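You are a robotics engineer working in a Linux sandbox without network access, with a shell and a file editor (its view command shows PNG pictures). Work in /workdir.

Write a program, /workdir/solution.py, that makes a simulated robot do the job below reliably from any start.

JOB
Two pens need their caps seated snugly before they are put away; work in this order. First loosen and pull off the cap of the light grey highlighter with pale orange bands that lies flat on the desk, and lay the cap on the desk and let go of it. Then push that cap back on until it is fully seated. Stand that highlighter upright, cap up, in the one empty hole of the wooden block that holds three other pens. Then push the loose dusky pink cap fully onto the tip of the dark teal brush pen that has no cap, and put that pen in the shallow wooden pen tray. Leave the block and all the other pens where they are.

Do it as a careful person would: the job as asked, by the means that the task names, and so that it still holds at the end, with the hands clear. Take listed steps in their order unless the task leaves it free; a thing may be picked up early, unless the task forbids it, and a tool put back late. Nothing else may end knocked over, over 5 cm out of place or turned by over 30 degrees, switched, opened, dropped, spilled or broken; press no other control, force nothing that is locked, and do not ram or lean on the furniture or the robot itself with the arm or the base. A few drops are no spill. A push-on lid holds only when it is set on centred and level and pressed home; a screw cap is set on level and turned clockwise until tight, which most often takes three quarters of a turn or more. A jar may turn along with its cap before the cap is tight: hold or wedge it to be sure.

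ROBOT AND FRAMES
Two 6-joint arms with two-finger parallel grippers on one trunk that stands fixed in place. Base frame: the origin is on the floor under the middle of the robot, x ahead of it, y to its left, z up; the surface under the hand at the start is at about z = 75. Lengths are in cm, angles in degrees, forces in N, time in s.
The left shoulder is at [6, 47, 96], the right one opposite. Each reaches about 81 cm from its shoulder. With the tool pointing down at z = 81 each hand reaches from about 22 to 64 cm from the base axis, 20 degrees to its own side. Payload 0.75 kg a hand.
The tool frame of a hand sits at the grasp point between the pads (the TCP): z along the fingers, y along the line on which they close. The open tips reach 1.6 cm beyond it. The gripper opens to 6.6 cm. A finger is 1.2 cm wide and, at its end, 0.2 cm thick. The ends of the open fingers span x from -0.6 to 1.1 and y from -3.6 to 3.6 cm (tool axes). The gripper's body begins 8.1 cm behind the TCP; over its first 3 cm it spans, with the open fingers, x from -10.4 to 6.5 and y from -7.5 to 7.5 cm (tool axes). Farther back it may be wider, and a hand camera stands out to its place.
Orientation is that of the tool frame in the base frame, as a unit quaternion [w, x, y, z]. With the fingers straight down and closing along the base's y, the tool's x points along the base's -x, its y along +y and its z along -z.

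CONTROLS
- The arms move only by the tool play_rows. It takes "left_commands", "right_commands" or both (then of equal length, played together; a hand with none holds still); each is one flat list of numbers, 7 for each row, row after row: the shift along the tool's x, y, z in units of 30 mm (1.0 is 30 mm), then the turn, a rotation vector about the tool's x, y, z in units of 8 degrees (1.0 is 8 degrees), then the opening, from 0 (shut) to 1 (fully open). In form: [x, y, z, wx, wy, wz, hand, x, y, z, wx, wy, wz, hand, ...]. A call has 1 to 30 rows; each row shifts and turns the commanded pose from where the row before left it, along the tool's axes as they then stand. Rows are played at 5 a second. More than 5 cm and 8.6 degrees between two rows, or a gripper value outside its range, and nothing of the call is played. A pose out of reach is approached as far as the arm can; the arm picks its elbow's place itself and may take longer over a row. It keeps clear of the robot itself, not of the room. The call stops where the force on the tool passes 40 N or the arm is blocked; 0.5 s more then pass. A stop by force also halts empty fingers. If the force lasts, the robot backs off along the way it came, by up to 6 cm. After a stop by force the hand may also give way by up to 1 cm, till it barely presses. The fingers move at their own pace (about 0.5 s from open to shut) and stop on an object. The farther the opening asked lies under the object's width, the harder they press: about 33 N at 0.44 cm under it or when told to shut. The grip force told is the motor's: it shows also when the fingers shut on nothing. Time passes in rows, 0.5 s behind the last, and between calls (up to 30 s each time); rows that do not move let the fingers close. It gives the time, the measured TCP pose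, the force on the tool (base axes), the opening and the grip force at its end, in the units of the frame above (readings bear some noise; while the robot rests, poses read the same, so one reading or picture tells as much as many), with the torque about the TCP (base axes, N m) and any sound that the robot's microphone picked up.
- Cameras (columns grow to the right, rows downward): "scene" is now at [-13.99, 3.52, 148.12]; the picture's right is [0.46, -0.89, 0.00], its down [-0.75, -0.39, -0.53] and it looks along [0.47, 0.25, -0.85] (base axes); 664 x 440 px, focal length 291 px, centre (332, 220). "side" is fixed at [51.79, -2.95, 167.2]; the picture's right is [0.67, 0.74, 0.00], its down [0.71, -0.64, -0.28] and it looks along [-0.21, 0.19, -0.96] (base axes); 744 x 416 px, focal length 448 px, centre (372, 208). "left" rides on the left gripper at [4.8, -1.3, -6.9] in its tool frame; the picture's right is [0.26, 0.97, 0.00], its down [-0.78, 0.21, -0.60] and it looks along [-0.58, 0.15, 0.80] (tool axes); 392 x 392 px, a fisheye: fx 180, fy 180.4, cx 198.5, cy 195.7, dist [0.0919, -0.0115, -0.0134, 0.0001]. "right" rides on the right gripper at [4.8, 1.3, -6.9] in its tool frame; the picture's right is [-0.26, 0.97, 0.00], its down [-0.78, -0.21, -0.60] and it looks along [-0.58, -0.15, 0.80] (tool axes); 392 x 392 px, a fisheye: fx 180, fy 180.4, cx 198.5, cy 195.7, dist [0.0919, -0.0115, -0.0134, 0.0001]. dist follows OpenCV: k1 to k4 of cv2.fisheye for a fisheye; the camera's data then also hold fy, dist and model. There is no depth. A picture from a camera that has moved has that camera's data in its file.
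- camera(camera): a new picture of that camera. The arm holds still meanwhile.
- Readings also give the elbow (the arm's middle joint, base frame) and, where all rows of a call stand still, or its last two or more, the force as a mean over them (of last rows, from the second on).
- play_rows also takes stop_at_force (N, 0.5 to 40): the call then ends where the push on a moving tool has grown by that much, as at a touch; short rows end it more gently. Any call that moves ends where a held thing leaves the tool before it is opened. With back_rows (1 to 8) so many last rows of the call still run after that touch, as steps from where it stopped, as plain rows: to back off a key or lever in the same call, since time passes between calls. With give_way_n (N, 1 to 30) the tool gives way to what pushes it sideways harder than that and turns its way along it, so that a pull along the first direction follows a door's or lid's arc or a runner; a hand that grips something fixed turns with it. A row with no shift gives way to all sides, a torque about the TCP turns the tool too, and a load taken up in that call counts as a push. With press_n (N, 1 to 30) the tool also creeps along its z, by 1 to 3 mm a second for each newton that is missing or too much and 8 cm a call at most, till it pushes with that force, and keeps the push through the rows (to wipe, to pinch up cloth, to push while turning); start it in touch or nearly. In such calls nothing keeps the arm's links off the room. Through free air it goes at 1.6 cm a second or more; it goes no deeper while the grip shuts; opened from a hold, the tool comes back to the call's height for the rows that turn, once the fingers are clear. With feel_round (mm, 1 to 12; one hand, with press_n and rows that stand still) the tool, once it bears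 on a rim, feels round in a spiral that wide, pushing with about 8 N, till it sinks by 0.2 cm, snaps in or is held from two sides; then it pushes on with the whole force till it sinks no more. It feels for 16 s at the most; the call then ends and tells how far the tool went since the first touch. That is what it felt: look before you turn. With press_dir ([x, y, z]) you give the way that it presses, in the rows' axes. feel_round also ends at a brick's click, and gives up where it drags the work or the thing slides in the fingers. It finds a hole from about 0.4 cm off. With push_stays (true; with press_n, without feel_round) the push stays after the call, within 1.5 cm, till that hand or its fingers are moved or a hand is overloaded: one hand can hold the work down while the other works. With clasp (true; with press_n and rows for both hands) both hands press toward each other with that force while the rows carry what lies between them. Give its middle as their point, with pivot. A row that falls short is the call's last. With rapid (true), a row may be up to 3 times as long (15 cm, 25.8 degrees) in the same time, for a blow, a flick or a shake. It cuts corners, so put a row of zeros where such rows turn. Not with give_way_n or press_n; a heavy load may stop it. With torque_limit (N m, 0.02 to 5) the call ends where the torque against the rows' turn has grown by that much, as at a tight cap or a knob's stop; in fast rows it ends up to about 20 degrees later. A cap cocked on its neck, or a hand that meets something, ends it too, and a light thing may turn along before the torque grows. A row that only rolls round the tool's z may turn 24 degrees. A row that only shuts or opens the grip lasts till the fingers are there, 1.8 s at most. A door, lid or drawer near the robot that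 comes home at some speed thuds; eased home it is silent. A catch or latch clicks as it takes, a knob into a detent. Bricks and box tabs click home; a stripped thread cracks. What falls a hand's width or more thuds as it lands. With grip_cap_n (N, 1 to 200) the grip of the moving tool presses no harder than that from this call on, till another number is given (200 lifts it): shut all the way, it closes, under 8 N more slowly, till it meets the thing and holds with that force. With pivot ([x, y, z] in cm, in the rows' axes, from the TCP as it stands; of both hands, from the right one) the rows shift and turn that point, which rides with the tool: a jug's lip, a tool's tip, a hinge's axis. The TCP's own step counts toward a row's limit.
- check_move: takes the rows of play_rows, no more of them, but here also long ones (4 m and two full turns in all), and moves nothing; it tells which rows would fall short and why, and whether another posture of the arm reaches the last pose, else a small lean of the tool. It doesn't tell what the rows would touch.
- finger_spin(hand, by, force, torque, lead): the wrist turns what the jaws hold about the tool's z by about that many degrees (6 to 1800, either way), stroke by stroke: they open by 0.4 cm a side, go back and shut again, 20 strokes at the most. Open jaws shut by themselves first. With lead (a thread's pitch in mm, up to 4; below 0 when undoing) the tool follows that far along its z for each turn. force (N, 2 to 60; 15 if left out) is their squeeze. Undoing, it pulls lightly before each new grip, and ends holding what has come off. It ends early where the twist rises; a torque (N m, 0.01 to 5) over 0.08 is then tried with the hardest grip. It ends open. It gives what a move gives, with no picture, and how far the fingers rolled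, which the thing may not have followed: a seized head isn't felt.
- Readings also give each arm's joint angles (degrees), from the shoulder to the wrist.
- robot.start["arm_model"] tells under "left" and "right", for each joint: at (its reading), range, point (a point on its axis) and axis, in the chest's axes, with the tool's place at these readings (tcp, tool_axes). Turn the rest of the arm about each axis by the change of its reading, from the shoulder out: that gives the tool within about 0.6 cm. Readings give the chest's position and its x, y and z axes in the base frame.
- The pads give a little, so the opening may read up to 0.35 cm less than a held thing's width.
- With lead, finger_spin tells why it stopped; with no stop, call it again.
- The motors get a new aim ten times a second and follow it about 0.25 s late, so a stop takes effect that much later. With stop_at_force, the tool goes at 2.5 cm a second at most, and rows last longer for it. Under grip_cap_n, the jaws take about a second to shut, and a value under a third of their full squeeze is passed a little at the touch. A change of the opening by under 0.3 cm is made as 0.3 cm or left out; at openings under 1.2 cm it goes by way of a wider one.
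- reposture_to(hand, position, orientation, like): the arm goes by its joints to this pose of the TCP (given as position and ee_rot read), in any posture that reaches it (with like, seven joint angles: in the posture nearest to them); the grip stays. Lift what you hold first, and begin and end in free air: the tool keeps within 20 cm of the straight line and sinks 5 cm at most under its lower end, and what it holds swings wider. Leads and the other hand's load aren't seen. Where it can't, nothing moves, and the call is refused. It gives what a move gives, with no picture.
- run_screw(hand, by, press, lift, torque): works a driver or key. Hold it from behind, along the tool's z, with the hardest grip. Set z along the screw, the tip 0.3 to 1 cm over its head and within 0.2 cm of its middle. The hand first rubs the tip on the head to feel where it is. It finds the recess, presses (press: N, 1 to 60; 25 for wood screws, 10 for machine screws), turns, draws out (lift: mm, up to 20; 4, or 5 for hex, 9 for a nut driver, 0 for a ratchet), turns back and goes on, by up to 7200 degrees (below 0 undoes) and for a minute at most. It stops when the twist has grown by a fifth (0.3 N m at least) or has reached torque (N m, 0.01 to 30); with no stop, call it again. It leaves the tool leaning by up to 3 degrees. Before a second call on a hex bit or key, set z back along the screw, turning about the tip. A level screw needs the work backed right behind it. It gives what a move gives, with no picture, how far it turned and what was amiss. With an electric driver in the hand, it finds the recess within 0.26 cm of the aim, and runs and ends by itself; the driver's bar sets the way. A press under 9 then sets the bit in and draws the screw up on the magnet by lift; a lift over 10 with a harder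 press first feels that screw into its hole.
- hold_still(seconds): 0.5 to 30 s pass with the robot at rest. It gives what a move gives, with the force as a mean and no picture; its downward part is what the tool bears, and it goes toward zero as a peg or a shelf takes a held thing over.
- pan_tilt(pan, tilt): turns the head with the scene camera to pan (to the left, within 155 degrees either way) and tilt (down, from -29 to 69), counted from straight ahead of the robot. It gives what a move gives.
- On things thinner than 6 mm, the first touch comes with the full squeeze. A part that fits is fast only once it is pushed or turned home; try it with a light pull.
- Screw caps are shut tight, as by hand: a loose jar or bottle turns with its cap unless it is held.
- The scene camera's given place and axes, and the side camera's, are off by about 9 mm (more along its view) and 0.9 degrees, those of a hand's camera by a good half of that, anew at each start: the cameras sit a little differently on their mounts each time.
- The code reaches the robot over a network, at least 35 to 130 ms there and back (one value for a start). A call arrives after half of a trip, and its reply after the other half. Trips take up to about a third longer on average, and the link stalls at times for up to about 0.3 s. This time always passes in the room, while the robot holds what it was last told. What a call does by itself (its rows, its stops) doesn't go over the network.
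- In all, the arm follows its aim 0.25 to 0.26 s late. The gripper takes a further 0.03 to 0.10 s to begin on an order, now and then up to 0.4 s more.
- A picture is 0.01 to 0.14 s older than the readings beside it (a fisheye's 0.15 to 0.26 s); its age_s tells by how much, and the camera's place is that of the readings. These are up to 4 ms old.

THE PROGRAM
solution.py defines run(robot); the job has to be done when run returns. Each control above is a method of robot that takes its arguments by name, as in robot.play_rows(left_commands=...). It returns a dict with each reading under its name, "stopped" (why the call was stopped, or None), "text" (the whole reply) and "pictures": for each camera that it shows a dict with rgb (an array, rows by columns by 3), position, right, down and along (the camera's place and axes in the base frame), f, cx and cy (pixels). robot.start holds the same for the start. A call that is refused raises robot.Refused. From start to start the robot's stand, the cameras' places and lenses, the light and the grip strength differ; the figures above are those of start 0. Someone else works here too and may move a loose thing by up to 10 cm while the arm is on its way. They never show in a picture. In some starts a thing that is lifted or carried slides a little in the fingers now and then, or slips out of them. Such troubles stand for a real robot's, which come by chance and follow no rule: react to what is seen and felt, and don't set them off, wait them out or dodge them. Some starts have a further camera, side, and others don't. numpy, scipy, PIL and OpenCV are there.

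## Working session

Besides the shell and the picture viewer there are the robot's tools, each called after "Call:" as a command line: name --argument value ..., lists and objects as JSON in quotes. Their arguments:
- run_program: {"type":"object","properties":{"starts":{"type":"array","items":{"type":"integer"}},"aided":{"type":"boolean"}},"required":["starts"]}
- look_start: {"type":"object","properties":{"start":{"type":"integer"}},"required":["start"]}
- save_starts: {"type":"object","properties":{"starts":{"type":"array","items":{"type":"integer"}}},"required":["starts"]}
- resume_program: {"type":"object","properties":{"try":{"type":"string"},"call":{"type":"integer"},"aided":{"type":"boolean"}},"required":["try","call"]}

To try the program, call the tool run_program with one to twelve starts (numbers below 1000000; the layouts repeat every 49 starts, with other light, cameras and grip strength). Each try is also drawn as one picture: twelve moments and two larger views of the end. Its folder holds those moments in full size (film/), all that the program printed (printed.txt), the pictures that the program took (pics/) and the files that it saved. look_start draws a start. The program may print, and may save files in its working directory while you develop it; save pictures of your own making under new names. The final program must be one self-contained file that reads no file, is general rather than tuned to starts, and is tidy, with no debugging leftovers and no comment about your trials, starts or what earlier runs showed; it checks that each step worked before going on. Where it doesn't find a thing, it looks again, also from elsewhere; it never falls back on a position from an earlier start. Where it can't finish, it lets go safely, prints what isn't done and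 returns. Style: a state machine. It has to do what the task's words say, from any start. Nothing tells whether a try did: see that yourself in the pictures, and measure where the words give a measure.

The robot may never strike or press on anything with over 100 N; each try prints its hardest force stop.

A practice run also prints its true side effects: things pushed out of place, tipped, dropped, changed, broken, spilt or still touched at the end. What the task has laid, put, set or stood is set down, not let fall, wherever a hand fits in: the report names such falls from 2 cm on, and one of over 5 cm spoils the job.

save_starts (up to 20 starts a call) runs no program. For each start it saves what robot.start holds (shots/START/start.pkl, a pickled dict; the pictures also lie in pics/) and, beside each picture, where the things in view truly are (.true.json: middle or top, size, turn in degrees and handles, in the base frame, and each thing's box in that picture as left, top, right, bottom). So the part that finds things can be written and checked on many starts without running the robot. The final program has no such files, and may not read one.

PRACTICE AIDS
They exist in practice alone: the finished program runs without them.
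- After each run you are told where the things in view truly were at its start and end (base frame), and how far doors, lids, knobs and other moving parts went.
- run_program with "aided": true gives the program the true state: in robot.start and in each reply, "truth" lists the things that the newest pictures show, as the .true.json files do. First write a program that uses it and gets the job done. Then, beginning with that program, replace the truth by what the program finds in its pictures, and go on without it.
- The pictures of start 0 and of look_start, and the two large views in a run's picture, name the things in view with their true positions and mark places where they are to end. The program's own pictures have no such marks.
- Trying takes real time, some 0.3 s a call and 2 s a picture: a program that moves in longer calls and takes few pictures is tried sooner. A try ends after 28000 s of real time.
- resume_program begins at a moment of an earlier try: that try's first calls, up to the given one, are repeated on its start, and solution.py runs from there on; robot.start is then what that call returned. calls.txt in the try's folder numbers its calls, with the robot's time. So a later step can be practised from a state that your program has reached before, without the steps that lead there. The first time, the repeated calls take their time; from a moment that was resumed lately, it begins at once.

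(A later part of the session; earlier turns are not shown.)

Call:
run_program --starts '[8128,1234,12321,6174,918273,606060]' --aided true

```text
start 8128: the program ran to its end; ended at 1715 s after 875 calls; force stops 0; side effects: none; picture: runs/042_start8128/film.png
truly, at the start (base frame, cm): apricot highlighter middle [54.2, -8.0, 75.6], turned -90.0 degrees; marker stand's hole top [52.0, -0.9, 75.4], turned -90.0 degrees; rose brush pen middle [54.1, 18.0, 75.5], turned -90.0 degrees; pen tray top [33.0, 21.0, 75.5], turned -90.0 degrees; blush highlighter cap middle [51.9, 1.7, 87.2], turned 0.0 degrees; plum pen cap middle [40.2, 27.5, 76.1], turned -90.0 degrees; coral pen cap middle [40.1, 29.5, 76.1], turned -90.0 degrees; sky pen cap middle [40.0, 25.4, 76.1], turned -90.0 degrees; moss pen cap middle [40.0, 31.6, 76.1], turned -90.0 degrees; sepia fineliner cap middle [51.9, 4.3, 87.2], turned 0.0 degrees; cocoa pen cap middle [40.1, 23.4, 76.1], turned -90.0 degrees; mist pen cap middle [40.2, 21.3, 76.1], turned -90.0 degrees; plum brush pen middle [32.7, 27.5, 76.0], turned -90.0 degrees; coral brush pen middle [32.6, 29.5, 76.0], turned -90.0 degrees; sky brush pen middle [32.5, 25.4, 76.0], turned -90.0 degrees; moss brush pen middle [32.5, 31.6, 76.0], turned -90.0 degrees
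truly, at the end (base frame, cm): apricot highlighter middle [52.0, -0.7, 81.6], turned -99.0 degrees; marker stand's hole top [51.9, -0.7, 75.4], turned -91.0 degrees; rose brush pen middle [33.6, 13.9, 76.1], turned -70.0 degrees; pen tray top [33.0, 21.0, 75.5], turned -90.0 degrees; moss brush pen middle [32.5, 31.6, 76.0], turned -90.0 degrees; coral brush pen middle [32.6, 29.5, 76.0], turned -90.0 degrees; moss pen cap middle [40.0, 31.6, 76.1], turned -90.0 degrees; plum brush pen middle [32.7, 27.5, 76.0], turned -90.0 degrees; coral pen cap middle [40.1, 29.5, 76.1], turned -90.0 degrees; sky brush pen middle [32.5, 25.4, 76.0], turned -90.0 degrees; plum pen cap middle [40.2, 27.5, 76.1], turned -90.0 degrees; cocoa brush pen middle [32.6, 23.4, 76.0], turned -90.0 degrees; sky pen cap middle [40.0, 25.4, 76.1], turned -90.0 degrees; eraser middle [25.0, -23.0, 75.6], turned -90.0 degrees; mist brush pen middle [32.7, 21.3, 76.0], turned -90.0 degrees; cocoa pen cap middle [40.1, 23.4, 76.1], turned -90.0 degrees
truly, parts that move: print key slides from 0 (shut) to 2 (open) mm: -0 at the start, -0 to -0 on the way, -0 at the end; label printer's power key slides from 0 (shut) to 2 (open) mm: -0 at the start, -0 to -0 on the way, -0 at the end; cassette flap turns from 0 (shut) to 110 (open) degrees: -0 at the start, -0 to -0 on the way, -0 at the end
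recap: the fingers missed the highlighter's cap

start 1234: the program ran to its end; ended at 1900 s after 968 calls; force stops 2, the hardest at 40 N; side effects: none; picture: runs/042_start1234/film.png
truly, at the start (base frame, cm): apricot highlighter middle [54.2, -3.0, 75.6], turned -90.0 degrees; marker stand's hole top [52.0, 4.1, 75.4], turned -90.0 degrees; rose brush pen middle [54.1, 23.0, 75.5], turned -90.0 degrees; pen tray top [33.0, 26.0, 75.5], turned -90.0 degrees; black fineliner cap middle [51.9, 11.9, 87.2], turned 0.0 degrees; sepia fineliner cap middle [51.9, 9.3, 87.2], turned 0.0 degrees; blush highlighter cap middle [51.9, 6.7, 87.2], turned 0.0 degrees; brick brush pen middle [32.5, 24.3, 76.0], turned -90.0 degrees; mist brush pen middle [32.7, 26.3, 76.0], turned -90.0 degrees; brick pen cap middle [40.0, 24.3, 76.1], turned -90.0 degrees; mist pen cap middle [40.2, 26.3, 76.1], turned -90.0 degrees; cocoa brush pen middle [32.6, 28.4, 76.0], turned -90.0 degrees; cocoa pen cap middle [40.1, 28.4, 76.1], turned -90.0 degrees; pen tray middle [33.0, 26.0, 75.8], turned -90.0 degrees; sky brush pen middle [32.5, 30.4, 76.0], turned -90.0 degrees; sky pen cap middle [40.0, 30.4, 76.1], turned -90.0 degrees
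truly, at the end (base frame, cm): apricot highlighter middle [51.9, 3.7, 81.6], turned 18.0 degrees; marker stand's hole top [51.9, 3.7, 75.4], turned -90.0 degrees; rose brush pen middle [32.6, 18.2, 76.0], turned 108.0 degrees; pen tray top [33.0, 26.0, 75.5], turned -90.0 degrees; moss brush pen middle [32.5, 36.6, 76.0], turned -90.0 degrees; coral brush pen middle [32.6, 34.5, 76.0], turned -90.0 degrees; plum brush pen middle [32.7, 32.5, 76.0], turned -90.0 degrees; moss pen cap middle [40.0, 36.6, 76.1], turned -90.0 degrees; sky brush pen middle [32.5, 30.4, 76.0], turned -90.0 degrees; coral pen cap middle [40.1, 34.5, 76.1], turned -90.0 degrees; cocoa brush pen middle [32.6, 28.4, 76.0], turned -90.0 degrees; plum pen cap middle [40.2, 32.5, 76.1], turned -90.0 degrees; sky pen cap middle [40.0, 30.4, 76.1], turned -90.0 degrees; mist brush pen middle [32.7, 26.3, 76.0], turned -90.0 degrees; cocoa pen cap middle [40.1, 28.4, 76.1], turned -90.0 degrees; pen tray middle [33.0, 26.0, 75.8], turned -90.0 degrees
truly, parts that move: print key slides from 0 (shut) to 2 (open) mm: -0 at the start, -0 to -0 on the way, -0 at the end; label printer's power key slides from 0 (shut) to 2 (open) mm: -0 at the start, -0 to -0 on the way, -0 at the end; cassette flap turns from 0 (shut) to 110 (open) degrees: -0 at the start, -0 to -0 on the way, -0 at the end
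recap: the fingers missed the highlighter's cap
recap: a move ended early: stopped in row 1 (right hand): the force on the tool passed its limit at 40 N (the readings are from after the stop); the commanded pose is now the measured one
recap: a move ended early: stopped in row 1 (right hand): the force on the tool passed its limit at 40 N (the readings are from after the stop); the commanded pose is now the measured one
recap: the fingers missed the highlighter's cap

start 12321: the program ran to its end; ended at 1545 s after 809 calls; force stops 0; side effects: none; picture: runs/042_start12321/film.png
truly, at the start (base frame, cm): apricot highlighter middle [54.2, -13.0, 75.6], turned -90.0 degrees; marker stand's hole top [52.0, -5.9, 75.4], turned -90.0 degrees; rose brush pen middle [54.0, 13.0, 75.5], turned -90.0 degrees; pen tray top [33.0, 16.0, 75.5], turned -90.0 degrees; brick brush pen middle [32.5, 14.3, 76.0], turned -90.0 degrees; mist brush pen middle [32.7, 16.3, 76.0], turned -90.0 degrees; cocoa brush pen middle [32.6, 18.4, 76.0], turned -90.0 degrees; sky brush pen middle [32.5, 20.4, 76.0], turned -90.0 degrees; pen tray middle [33.0, 16.0, 75.8], turned -90.0 degrees; plum brush pen middle [32.7, 22.5, 76.0], turned -90.0 degrees; brick pen cap middle [40.0, 14.3, 76.1], turned -90.0 degrees; mist pen cap middle [40.2, 16.3, 76.1], turned -90.0 degrees; black fineliner cap middle [51.9, 1.9, 87.2], turned 0.0 degrees; cocoa pen cap middle [40.1, 18.4, 76.1], turned -90.0 degrees; coral brush pen middle [32.6, 24.5, 76.0], turned -90.0 degrees; sky pen cap middle [40.0, 20.4, 76.1], turned -90.0 degrees
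truly, at the end (base frame, cm): apricot highlighter middle [52.1, -6.0, 81.6], turned -26.0 degrees; marker stand's hole top [52.1, -5.9, 75.4], turned -90.0 degrees; rose brush pen middle [32.6, 8.3, 76.1], turned 108.0 degrees; pen tray top [33.0, 16.0, 75.5], turned -90.0 degrees; moss brush pen middle [32.5, 26.6, 76.0], turned -90.0 degrees; eraser middle [25.0, -28.0, 75.6], turned -90.0 degrees; coral brush pen middle [32.6, 24.5, 76.0], turned -90.0 degrees; moss pen cap middle [40.0, 26.6, 76.1], turned -90.0 degrees; plum brush pen middle [32.7, 22.5, 76.0], turned -90.0 degrees; coral pen cap middle [40.1, 24.5, 76.1], turned -90.0 degrees; sky brush pen middle [32.5, 20.4, 76.0], turned -90.0 degrees; plum pen cap middle [40.2, 22.5, 76.1], turned -90.0 degrees; cocoa brush pen middle [32.6, 18.4, 76.0], turned -90.0 degrees; sky pen cap middle [40.0, 20.4, 76.1], turned -90.0 degrees; bookmark ribbon middle [51.9, 36.1, 75.1], its own corners [[55.2, 36.6, 75.6], [55.0, 37.5, 75.6], [48.6, 35.6, 75.0], [48.9, 34.8, 75.0]], 100% lying open; mist brush pen middle [32.7, 16.3, 76.0], turned -90.0 degrees
truly, parts that move: print key slides from 0 (shut) to 2 (open) mm: -0 at the start, -0 to -0 on the way, -0 at the end; label printer's power key slides from 0 (shut) to 2 (open) mm: -0 at the start, -0 to -0 on the way, -0 at the end; cassette flap turns from 0 (shut) to 110 (open) degrees: -0 at the start, -0 to -0 on the way, -0 at the end
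recap: the fingers missed the highlighter's cap

start 6174: the program ran to its end; ended at 863 s after 478 calls; force stops 6, the hardest at 40 N; side effects: none; picture: runs/042_start6174/film.png
truly, at the start (base frame, cm): apricot highlighter middle [54.2, -3.0, 75.6], turned -90.0 degrees; marker stand's hole top [52.0, 4.1, 75.4], turned -90.0 degrees; rose brush pen middle [54.1, 23.0, 75.5], turned -90.0 degrees; pen tray top [33.0, 26.0, 75.5], turned -90.0 degrees; blush highlighter cap middle [51.9, 6.7, 87.2], turned 0.0 degrees; coral pen cap middle [40.1, 34.5, 76.1], turned -90.0 degrees; moss pen cap middle [40.0, 36.6, 76.1], turned -90.0 degrees; plum pen cap middle [40.2, 32.5, 76.1], turned -90.0 degrees; sepia fineliner cap middle [51.9, 9.3, 87.2], turned 0.0 degrees; sky pen cap middle [40.0, 30.4, 76.1], turned -90.0 degrees; cocoa pen cap middle [40.1, 28.4, 76.1], turned -90.0 degrees; coral brush pen middle [32.6, 34.5, 76.0], turned -90.0 degrees; plum brush pen middle [32.7, 32.5, 76.0], turned -90.0 degrees; moss brush pen middle [32.5, 36.6, 76.0], turned -90.0 degrees; sky brush pen middle [32.5, 30.4, 76.0], turned -90.0 degrees; mist pen cap middle [40.2, 26.3, 76.1], turned -90.0 degrees
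truly, at the end (base frame, cm): apricot highlighter middle [37.0, -23.0, 75.6], turned -114.0 degrees; marker stand's hole top [52.0, 4.1, 75.4], turned -90.0 degrees; rose brush pen middle [54.1, 23.0, 75.5], turned -90.0 degrees; pen tray top [33.0, 26.0, 75.5], turned -90.0 degrees; moss brush pen middle [32.5, 36.6, 76.0], turned -90.0 degrees; coral brush pen middle [32.6, 34.5, 76.0], turned -90.0 degrees; plum brush pen middle [32.7, 32.5, 76.0], turned -90.0 degrees; sky brush pen middle [32.5, 30.4, 76.0], turned -90.0 degrees; moss pen cap middle [40.0, 36.6, 76.1], turned -90.0 degrees; coral pen cap middle [40.1, 34.5, 76.1], turned -90.0 degrees; cocoa brush pen middle [32.6, 28.4, 76.0], turned -90.0 degrees; plum pen cap middle [40.2, 32.5, 76.1], turned -90.0 degrees; sky pen cap middle [40.0, 30.4, 76.1], turned -90.0 degrees; mist brush pen middle [32.7, 26.3, 76.0], turned -90.0 degrees; cocoa pen cap middle [40.1, 28.4, 76.1], turned -90.0 degrees; pen tray middle [33.0, 26.0, 75.8], turned -90.0 degrees
truly, parts that move: print key slides from 0 (shut) to 2 (open) mm: -0 at the start, -0 to -0 on the way, -0 at the end; cassette flap turns from 0 (shut) to 110 (open) degrees: -0 at the start, -0 to -0 on the way, -0 at the end; label printer's power key slides from 0 (shut) to 2 (open) mm: -0 at the start, -0 to -0 on the way, -0 at the end
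recap: the fingers missed the highlighter's cap
recover: a move ended early: stopped in row 8 (right hand): the force on the tool passed its limit at 40 N (the readings are from after the stop); the commanded pose is now the measured one
recover: a move ended early: stopped in row 8 (right hand): the force on the tool passed its limit at 40 N (the readings are from after the stop); the commanded pose is now the measured one
recover: a move ended early: stopped in row 8 (right hand): the force on the tool passed its limit at 40 N (the readings are from after the stop); the commanded pose is now the measured one
recover: a move ended early: stopped in row 9 (right hand): the force on the tool passed its limit at 40 N (the readings are from after the stop); the commanded pose is now the measured one
recover: a move ended early: stopped in row 8 (right hand): the force on the tool passed its limit at 40 N (the readings are from after the stop); the commanded pose is now the measured one
Not done: push that cap back on; stand the highlighter in the block; push the pink cap onto the brush pen; put the brush pen in the tray; see that the brush pen lies in the tray; see that the highlighter still stands

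start 918273: the program ran to its end; ended at 1857 s after 947 calls; force stops 0; side effects: none; picture: runs/042_start918273/film.png
truly, at the start (base frame, cm): apricot highlighter middle [54.2, -13.0, 75.6], turned -90.0 degrees; marker stand's hole top [52.0, -5.9, 75.4], turned -90.0 degrees; rose brush pen middle [54.0, 13.0, 75.5], turned -90.0 degrees; pen tray top [33.0, 16.0, 75.5], turned -90.0 degrees; cocoa pen cap middle [40.1, 18.4, 76.1], turned -90.0 degrees; mist pen cap middle [40.2, 16.3, 76.1], turned -90.0 degrees; sky pen cap middle [40.0, 20.4, 76.1], turned -90.0 degrees; brick pen cap middle [40.0, 14.3, 76.1], turned -90.0 degrees; plum pen cap middle [40.2, 22.5, 76.1], turned -90.0 degrees; cocoa brush pen middle [32.6, 18.4, 76.0], turned -90.0 degrees; mist brush pen middle [32.7, 16.3, 76.0], turned -90.0 degrees; sky brush pen middle [32.5, 20.4, 76.0], turned -90.0 degrees; brick brush pen middle [32.5, 14.3, 76.0], turned -90.0 degrees; plum brush pen middle [32.7, 22.5, 76.0], turned -90.0 degrees; coral pen cap middle [40.1, 24.5, 76.1], turned -90.0 degrees; pen tray middle [33.0, 16.0, 75.8], turned -90.0 degrees
truly, at the end (base frame, cm): apricot highlighter middle [52.2, -5.9, 81.6], turned -88.0 degrees; marker stand's hole top [52.4, -6.0, 75.4], turned -88.0 degrees; rose brush pen middle [33.5, 8.6, 76.1], turned -70.0 degrees; pen tray top [33.0, 16.0, 75.5], turned -90.0 degrees; moss brush pen middle [32.5, 26.6, 76.0], turned -90.0 degrees; eraser middle [25.0, -28.0, 75.6], turned -90.0 degrees; coral brush pen middle [32.6, 24.5, 76.0], turned -90.0 degrees; moss pen cap middle [40.0, 26.6, 76.1], turned -90.0 degrees; plum brush pen middle [32.7, 22.5, 76.0], turned -90.0 degrees; coral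 pen cap middle [40.1, 24.5, 76.1], turned -90.0 degrees; sky brush pen middle [32.5, 20.4, 76.0], turned -90.0 degrees; plum pen cap middle [40.2, 22.5, 76.1], turned -90.0 degrees; cocoa brush pen middle [32.6, 18.4, 76.0], turned -90.0 degrees; sky pen cap middle [40.0, 20.4, 76.1], turned -90.0 degrees; bookmark ribbon middle [51.9, 36.1, 75.1], its own corners [[55.2, 36.6, 75.6], [55.0, 37.5, 75.6], [48.6, 35.6, 75.0], [48.9, 34.8, 75.0]], 100% lying open; mist brush pen middle [32.7, 16.3, 76.0], turned -90.0 degrees
truly, parts that move: print key slides from 0 (shut) to 2 (open) mm: -0 at the start, -0 to -0 on the way, -0 at the end; label printer's power key slides from 0 (shut) to 2 (open) mm: -0 at the start, -0 to -0 on the way, -0 at the end; cassette flap turns from 0 (shut) to 110 (open) degrees: -0 at the start, -0 to -0 on the way, -0 at the end; planner cover turns from 0 (shut) to 180 (open) degrees: 177.9 at the start, 177.9 to 177.9 on the way, 177.9 at the end; planner spine turns from -2 (shut) to 93 (open) degrees: 89 at the start, 89 to 89 on the way, 89 at the end; binder clip lever turns from 0 (shut) to 67 (open) degrees: 32.9 at the start, 32.9 to 32.9 on the way, 32.9 at the end
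recap: the fingers missed the highlighter's cap
recap: the fingers missed the highlighter's cap

start 606060: the program ran to its end; ended at 1609 s after 822 calls; force stops 1, the hardest at 40 N; side effects: none; picture: runs/042_start606060/film.png
truly, at the start (base frame, cm): apricot highlighter middle [54.2, -8.0, 75.6], turned -90.0 degrees; marker stand's hole top [52.0, -0.9, 75.4], turned -90.0 degrees; rose brush pen middle [54.1, 18.0, 75.5], turned -90.0 degrees; pen tray top [33.0, 21.0, 75.5], turned -90.0 degrees; moss pen cap middle [40.0, 31.6, 76.1], turned -90.0 degrees; coral pen cap middle [40.1, 29.5, 76.1], turned -90.0 degrees; plum pen cap middle [40.2, 27.5, 76.1], turned -90.0 degrees; sky pen cap middle [40.0, 25.4, 76.1], turned -90.0 degrees; cocoa pen cap middle [40.1, 23.4, 76.1], turned -90.0 degrees; mist pen cap middle [40.2, 21.3, 76.1], turned -90.0 degrees; moss brush pen middle [32.5, 31.6, 76.0], turned -90.0 degrees; coral brush pen middle [32.6, 29.5, 76.0], turned -90.0 degrees; plum brush pen middle [32.7, 27.5, 76.0], turned -90.0 degrees; brick pen cap middle [40.0, 19.3, 76.1], turned -90.0 degrees; sky brush pen middle [32.5, 25.4, 76.0], turned -90.0 degrees; bookmark ribbon middle [51.9, 41.1, 75.1], its own corners [[55.2, 41.6, 75.6], [55.0, 42.4, 75.6], [48.6, 40.6, 75.0], [48.9, 39.8, 75.0]], 100% lying open
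truly, at the end (base frame, cm): apricot highlighter middle [52.0, -0.9, 81.6], turned -13.0 degrees; marker stand's hole top [52.1, -0.9, 75.4], turned -90.0 degrees; rose brush pen middle [33.7, 13.4, 76.1], turned -110.0 degrees; pen tray top [33.0, 21.0, 75.5], turned -90.0 degrees; moss brush pen middle [32.5, 31.6, 76.0], turned -90.0 degrees; coral brush pen middle [32.6, 29.5, 76.0], turned -90.0 degrees; moss pen cap middle [40.0, 31.6, 76.1], turned -90.0 degrees; plum brush pen middle [32.7, 27.5, 76.0], turned -90.0 degrees; coral pen cap middle [40.1, 29.5, 76.1], turned -90.0 degrees; sky brush pen middle [32.5, 25.4, 76.0], turned -90.0 degrees; plum pen cap middle [40.2, 27.5, 76.1], turned -90.0 degrees; cocoa brush pen middle [32.6, 23.4, 76.0], turned -90.0 degrees; sky pen cap middle [40.0, 25.4, 76.1], turned -90.0 degrees; eraser middle [25.0, -23.0, 75.6], turned -90.0 degrees; mist brush pen middle [32.7, 21.3, 76.0], turned -90.0 degrees; cocoa pen cap middle [40.1, 23.4, 76.1], turned -90.0 degrees
truly, parts that move: print key slides from 0 (shut) to 2 (open) mm: -0 at the start, -0 to -0 on the way, -0 at the end; label printer's power key slides from 0 (shut) to 2 (open) mm: -0 at the start, -0 to -0 on the way, -0 at the end; cassette flap turns from 0 (shut) to 110 (open) degrees: -0 at the start, -0 to -0 on the way, -0 at the end
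stand: a move ended early: stopped in row 1 (right hand): the force on the tool passed its limit at 40 N (the readings are from after the stop); the commanded pose is now the measured one
```

```bash
cd /workdir/runs; ls 042_start6174; n=$(grep -n "fingers missed" 042_start6174/log.txt | head -1 | cut -d: -f1); sed -n "$((n-8)),$((n+22))p" 042_start6174/log.txt | cut -c1-210; sed -n 1,60p ../dev/dbg.py | grep -n "pickle\|log.append\|def \|class " | head -20
```

```text
calls.txt
film
film.png
log.txt
look_011_r.jpg
look_015_r.jpg
look_018_r.jpg
look_024_r.jpg
look_034_l.jpg
look_034_r.jpg
look_039_l.jpg
look_039_r.jpg
look_044_l.jpg
look_044_r.jpg
look_048_l.jpg
look_048_r.jpg
look_061_l.jpg
look_061_r.jpg
look_078_l.jpg
look_080_l.jpg
look_083_l.jpg
look_087_l.jpg
look_093_l.jpg
look_101_l.jpg
look_101_r.jpg
look_106_l.jpg
look_106_r.jpg
look_108_l.jpg
look_108_r.jpg
look_113_l.jpg
look_113_r.jpg
look_117_l.jpg
look_117_r.jpg
look_122_l.jpg
look_122_r.jpg
look_126_l.jpg
look_126_r.jpg
look_135_l.jpg
look_135_r.jpg
look_144_l.jpg
look_144_r.jpg
look_149_l.jpg
look_149_r.jpg
look_154_l.jpg
look_154_r.jpg
look_158_l.jpg
look_158_r.jpg
look_173_l.jpg
look_173_r.jpg
look_178_l.jpg
look_178_r.jpg
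look_183_l.jpg
look_183_r.jpg
look_185_l.jpg
look_185_r.jpg
look_188_l.jpg
look_188_r.jpg
look_190_l.jpg
look_190_r.jpg
look_194_l.jpg
look_194_r.jpg
look_198_l.jpg
look_198_r.jpg
look_202_l.jpg
look_202_r.jpg
look_210_l.jpg
look_210_r.jpg
look_229_r.jpg
look_234_r.jpg
look_238_r.jpg
look_242_r.jpg
look_248_r.jpg
look_256_l.jpg
look_256_r.jpg
look_260_l.jpg
look_260_r.jpg
look_265_l.jpg
look_265_r.jpg
look_269_l.jpg
look_269_r.jpg
look_281_l.jpg
look_281_r.jpg
look_300_l.jpg
look_302_l.jpg
look_305_l.jpg
look_309_l.jpg
look_316_l.jpg
look_324_l.jpg
look_324_r.jpg
look_329_l.jpg
look_329_r.jpg
look_331_l.jpg
look_331_r.jpg
look_335_l.jpg
look_335_r.jpg
look_340_l.jpg
look_340_r.jpg
look_345_l.jpg
look_345_r.jpg
look_348_l.jpg
look_348_r.jpg
look_353_l.jpg
look_353_r.jpg
look_358_l.jpg
look_358_r.jpg
look_363_l.jpg
look_363_r.jpg
look_366_l.jpg
look_366_r.jpg
look_369_l.jpg
look_369_r.jpg
look_374_l.jpg
look_374_r.jpg
look_378_l.jpg
look_378_r.jpg
look_388_l.jpg
look_388_r.jpg
look_398_l.jpg
look_398_r.jpg
look_403_l.jpg
look_403_r.jpg
look_408_l.jpg
look_408_r.jpg
look_412_l.jpg
look_412_r.jpg
look_477_r.jpg
looks
pics
printed.txt
rec.pkl
solution.py
   move 410 l err [-0.03 -0.02 -0.05] 0.1deg at [36.75 -7.3  82.29]
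   SEE 412 recap r highlighter held 0.25 0.63
   SEE 412 recap l highlighter seen 0.35 0.71
   look 412 [0.59, 0.67]
      r w 0.96 bias [-0.27  0.01 -0.31] [ 1.24 -1.85 -2.13] hold at -3.49 y -0.00 deep 0.07 lean 29.9 yaw 0.9 true [38.7, -12.8, 82.1] y20.0 t94
      l w 3.02 bias [-0.32  0.18 -0.15] [-1.51  1.32  2.25]
   move 415 l err [ 0.08 -0.04 -0.02] 0.3deg at [36.87 -7.28 82.32]
   move 417 l err [ 0.07  0.05 -0.02] 0.3deg at [38.13 -6.76 81.03]
  TROUBLE 418 the fingers missed the highlighter's cap
== recover call 418 t 735.5 cpu 59
   move 421 l err [-0.   -0.03 -0.01] 0.2deg at [34.28 -5.86 84.1 ]
   travel 424 l to [29.65 42.   98.85] err [ 0.03  0.12 -0.27] margin 48 [ 12. -20. 123.  -0.  78.  12.]
  place [27.4  -9.23 75.55] hd 120.0 el 0.0
   travel 425 r to [ 29.15 -12.25  79.12] err [-0.82 -0.91 -1.48] margin 28 [ 41.  28. 114.  45.  43.  66.]
   move 426 r err [-0.88 -0.72 -0.78] 1.8deg at [ 28.27 -12.97  76.07]
   move 427 r err [-0.86 -0.71 -0.34] 1.7deg at [ 28.29 -12.96  76.06]
   move 428 r err [-0.81 -0.7   0.11] 1.5deg at [ 28.34 -12.95  76.06]
  !! 429 play_rows stopped in row 8 (right hand): the force on the tool passed its limit at 40 N (the readings are from after the stop); the commanded pose is now the measured one []
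  TROUBLE 431 a move ended early: stopped in row 8 (right hand): the force on the tool passed its limit at 40 N (the readings are from after the stop); the commanded pose is now the measured one
== recover call 431 t 771.2 cpu 59
  place [27.4  -9.23 75.55] hd 120.0 el 0.0
   travel 433 r to [ 29.15 -12.25  79.12] err [-0.85 -0.97 -1.74] margin 28 [ 42.  28. 114.  45.  43.  66.]
   move 434 r err [-0.85 -0.63 -0.52] 1.6deg at [ 28.3  -12.88  76.07]
   move 435 r err [-0.81 -0.6  -0.1 ] 1.2deg at [ 28.34 -12.85  76.05]
  !! 436 play_rows stopped in row 8 (right hand): the force on the tool passed its limit at 40 N (the readings are from after the stop); the commanded pose is now the measured one []
  TROUBLE 438 a move ended early: stopped in row 8 (right hand): the force on the tool passed its limit at 40 N (the readings are from after the stop); the commanded pose is now the measured one
== recover call 438 t 783.3 cpu 60
  place [27.4  -9.23 75.55] hd 120.0 el 0.0
   travel 440 r to [ 29.15 -12.25  79.12] err [-1.11 -1.11 -1.7 ] margin 28 [ 42.  28. 114.  45.  43.  67.]
   move 441 r err [-0.83 -0.73 -0.52] 1.9deg at [ 28.32 -12.98  76.12]
   move 442 r err [-0.83 -0.67 -0.14] 1.8deg at [ 28.32 -12.92  76.05]
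3:import pickle, time, traceback, functools, os
6:def say(*a):
8:class Spy:
9:    def __init__(s, robot):
12:    def upd(s, rep):
14:    def __getattr__(s, name):
15:        def call(**kw):
27:def tru(thing):
30:def fp(p): return f"{p.p} hd {np.degrees(np.arctan2(p.R[1,0],p.R[0,0])):.1f} el {np.degrees(np.arcsin(np.clip(p.R[2,0],-1,1))):.1f}"
31:def fhold(h):
33:def draw(view, sights, Z=2):
42:def dump(look, tag=''):
47:def wrap(cls, name, after=None, before=None):
50:    def g(self, *a, **k):
56:def _keep(look, r):
```

```bash
cd /workdir/dev; sed -n 8,26p dbg.py | cut -c1-220; python - <<'EOF'
import pickle, numpy as np
R = pickle.load(open('/workdir/runs/042_start6174/rec.pkl', 'rb'))
print(type(R), len(R))
for r in R:
    if isinstance(r, tuple) and 423 <= r[0] <= 433:
        rep = r[-1]
        print(r[0], r[1], len(r[2].get('right_commands', [])) // 7, {k[6:]: rep.get(k) for k in ('right_position', 'right_force', 'right_joint angles')}, [l[:200] for l in rep.get('text', '').splitlines() if not l.startswith(('left_', 'right_', 'time', 'chest', 'head'))])
EOF
```

```text
class Spy:
    def __init__(s, robot):
        s.r = robot; s.start = robot.start; s.Refused = robot.Refused; s.log = []; s.n = 0; s.last = robot.start; s.truth = {}
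        s.upd(robot.start)
    def upd(s, rep):
        for t in rep.get('truth', []): s.truth[t['name']] = dict(t, call=s.n)
    def __getattr__(s, name):
        def call(**kw):
            rep = getattr(s.r, name)(**kw); s.n += 1
            if 'time' in rep: s.last = rep
            s.upd(rep)
            if rep.get('stopped') or 'heard' in rep.get('text', ''):
                say('  !!', s.n, name, rep.get('stopped'), [l for l in rep['text'].split('\n') if 'heard' in l])
            for l in rep.get('text', '').split('\n'):
                if 'out of reach' in l: say('  !! SHORT', s.n, l.replace('out of reach, approached as far as the arm can', '')[:230])
            return rep
        return call
SPY = None
TRUE = {'highlighter': 'apricot highlighter', "highlighter's cap": 'apricot highlighter cap', 'pink cap': 'rose pen cap', 'brush pen': 'rose brush pen'}
<class 'list'> 346
```

```bash
cd /workdir/dev; grep -n "rec.pkl" -B4 -A2 dbg.py | cut -c1-200; grep -n "REC" dbg.py | cut -c1-260; sed -n 1,18p p_arm.py | cut -c1-160; grep -n "OWN_STAND" p_*.py | head -3; python - <<'EOF'
import cv2, glob, numpy as np
fs = sorted(glob.glob('/workdir/runs/042_start6174/film/*'))
print([f.split('/')[-1] for f in fs])
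EOF
```

```text
122-    global SPY
123-    SPY = Spy(robot); job = Job(SPY); job.TRIES = int(DEV_TRIES)
124-    try: job.run()
125-    except Exception: say(traceback.format_exc()); print(traceback.format_exc()[-600:])
126:    pickle.dump(REC, open('rec.pkl', 'wb'))
127-    say('END', SPY.n, SPY.last['time'], job.todo)
99:REC = []
105:        for a, p in aims.items(): REC.append(dict(n=SPY.n, side=a.side, q0=before[a][0], aim0=before[a][1], band=before[a][2], aims=np.array(p), q1=a.q.copy(), load=a.load and a.load.name, path=PATHS.get(a), t=SPY.last['time']))
126:    pickle.dump(REC, open('rec.pkl', 'wb'))


# ---------------------------------------------------------------- moving

DESK = 75.0
STICTION = rad([0.12, 0.95, 0.35, 0.12, 0.2, 0.12])
STIFFNESS = 100 * np.array([110, 200, 200, 55, 55, 55.0])  # N cm per radian
FINGER_BALLS = np.array([(0.35, 0.2, 1.1, 0.55), (0.2, 0.7, -0.5, 1.0), (0, 1.2, -2.2, 1.4), (0, 1.8, -4.6, 2.0)])
HAND_BALLS = np.array([(0, -5.5, -9.5, 2.3), (0, 0, -9.5, 2.3), (0, 5.5, -9.5, 2.3), (4.8, 0, -8.8, 2.8),
                       (-5.5, 0, -10, 1.6), (-9.0, 0, -9.5, 1.7), (0, 0, -14, 4.0)])
LEEWAY = np.array([4.5, 4.0, 5.0])  # to obstacles, to the other arm and to the desk
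DETOURS = ((0, 0), (3, 0), (0, 5), (6, 0), (4, 8), (10, 0), (14, 0), (10, 10), (18, 0), (22, 0), (20, 16))  # up, aside
PARKING = np.array([30, 0, 100.0])
OWN_STAND = (Pose([-11, 0, 42], np.eye(3)), np.array([30, 70, 42.0]))


class Trouble(Exception):
    """A step did not work out."""
p_arm.py:14:OWN_STAND = (Pose([-11, 0, 42], np.eye(3)), np.array([30, 70, 42.0]))
p_arm.py:163:        return min(box_gap(balls, *OWN_STAND) - self.berth, *gaps)
['00_0s.png', '01_42s.png', '02_70s.png', '03_111s.png', '04_160s.png', '05_205s.png', '06_290s.png', '07_363s.png', '08_491s.png', '09_670s.png', '10_748s.png', '11_863s.png']
```

```bash
cd /workdir/dev; ls; wc -l p_*.py; cat build.sh; cat sm.sh
```

```text
an1.py
an10.py
an11.py
an2.py
an3.py
an4.py
an5.py
an6.py
an7.py
an8.py
an9.py
bak1
bak2
bak3
bak4
bak5
bak6
base.pkl
base.py
build.sh
cmp.py
dbg.py
e1.py
e10.py
e11.py
e2.py
e3.py
e4.py
e5.py
e6.py
e60.py
e7.py
e8.py
e9.py
ed.py
endm.py
final_v1.py
final_v2.py
final_v3.py
fing.pkl
fing.py
fing2.py
fing3.py
it.sh
kin.py
lib.py
mont.py
new.pkl
old_see.py
old_shape.py
p_arm.py
p_cap.py
p_find.py
p_geom.py
p_job.py
p_put.py
p_see.py
p_shape.py
p_work.py
rp.py
rp2.py
see.py
shifts.json
sm.sh
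sound.pkl
t1.py
t10.py
t11.py
t12.py
t13.py
t14.py
t15.py
t16.py
t17.py
t18.py
t19.py
t2.out
t2.py
t20.py
t21.py
t22.py
t23.py
t24.py
t24_v1.txt
t24_v2.txt
t25.py
t26.py
t27.py
t28.py
t29.py
t3.py
t30.py
t31.py
t32.py
t33.py
t34.py
t35.py
t36.py
t37.py
t38.py
t39.py
t4.py
t40.py
t41.py
t42.py
t43.py
t44.py
t45.py
t46.py
t47.py
t48.py
t5.py
t6.py
t7.py
t8.out
t8.py
t9.py
unused.py
v1.py
v2.py
x1.py
x2.py
x3.py
x4.py
x_stress.py
  305 p_arm.py
  230 p_cap.py
  227 p_find.py
  195 p_geom.py
  224 p_job.py
  191 p_put.py
  191 p_see.py
  154 p_shape.py
  300 p_work.py
 2017 total
#!/bin/bash
cd /workdir/dev
P="p_geom.py p_arm.py p_see.py p_shape.py p_find.py p_work.py p_cap.py p_put.py p_job.py"
if [ "$1" = final ]; then cat $P > ../solution.py; else (cat $P; echo "DEV_TRIES = ${1:-1}"; cat dbg.py $2) > ../solution.py; fi
python -m py_compile ../solution.py && wc -l ../solution.py
#!/bin/bash
cd /workdir/runs; for d in $(ls -d $1*); do echo "#### $d"; grep -E "^==|TROUBLE|stands|inside|!!|Trace|Error${2:+|$2}" $d/log.txt | cut -c1-170 | awk '/^==/{printf "%s@%s ", $2, $4; n=1; next} /heard: (pop|snap).\]/{printf "%s ", substr($NF,1,4); n=1; next} {if(n)print ""; n=0; print}'; echo; done
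```

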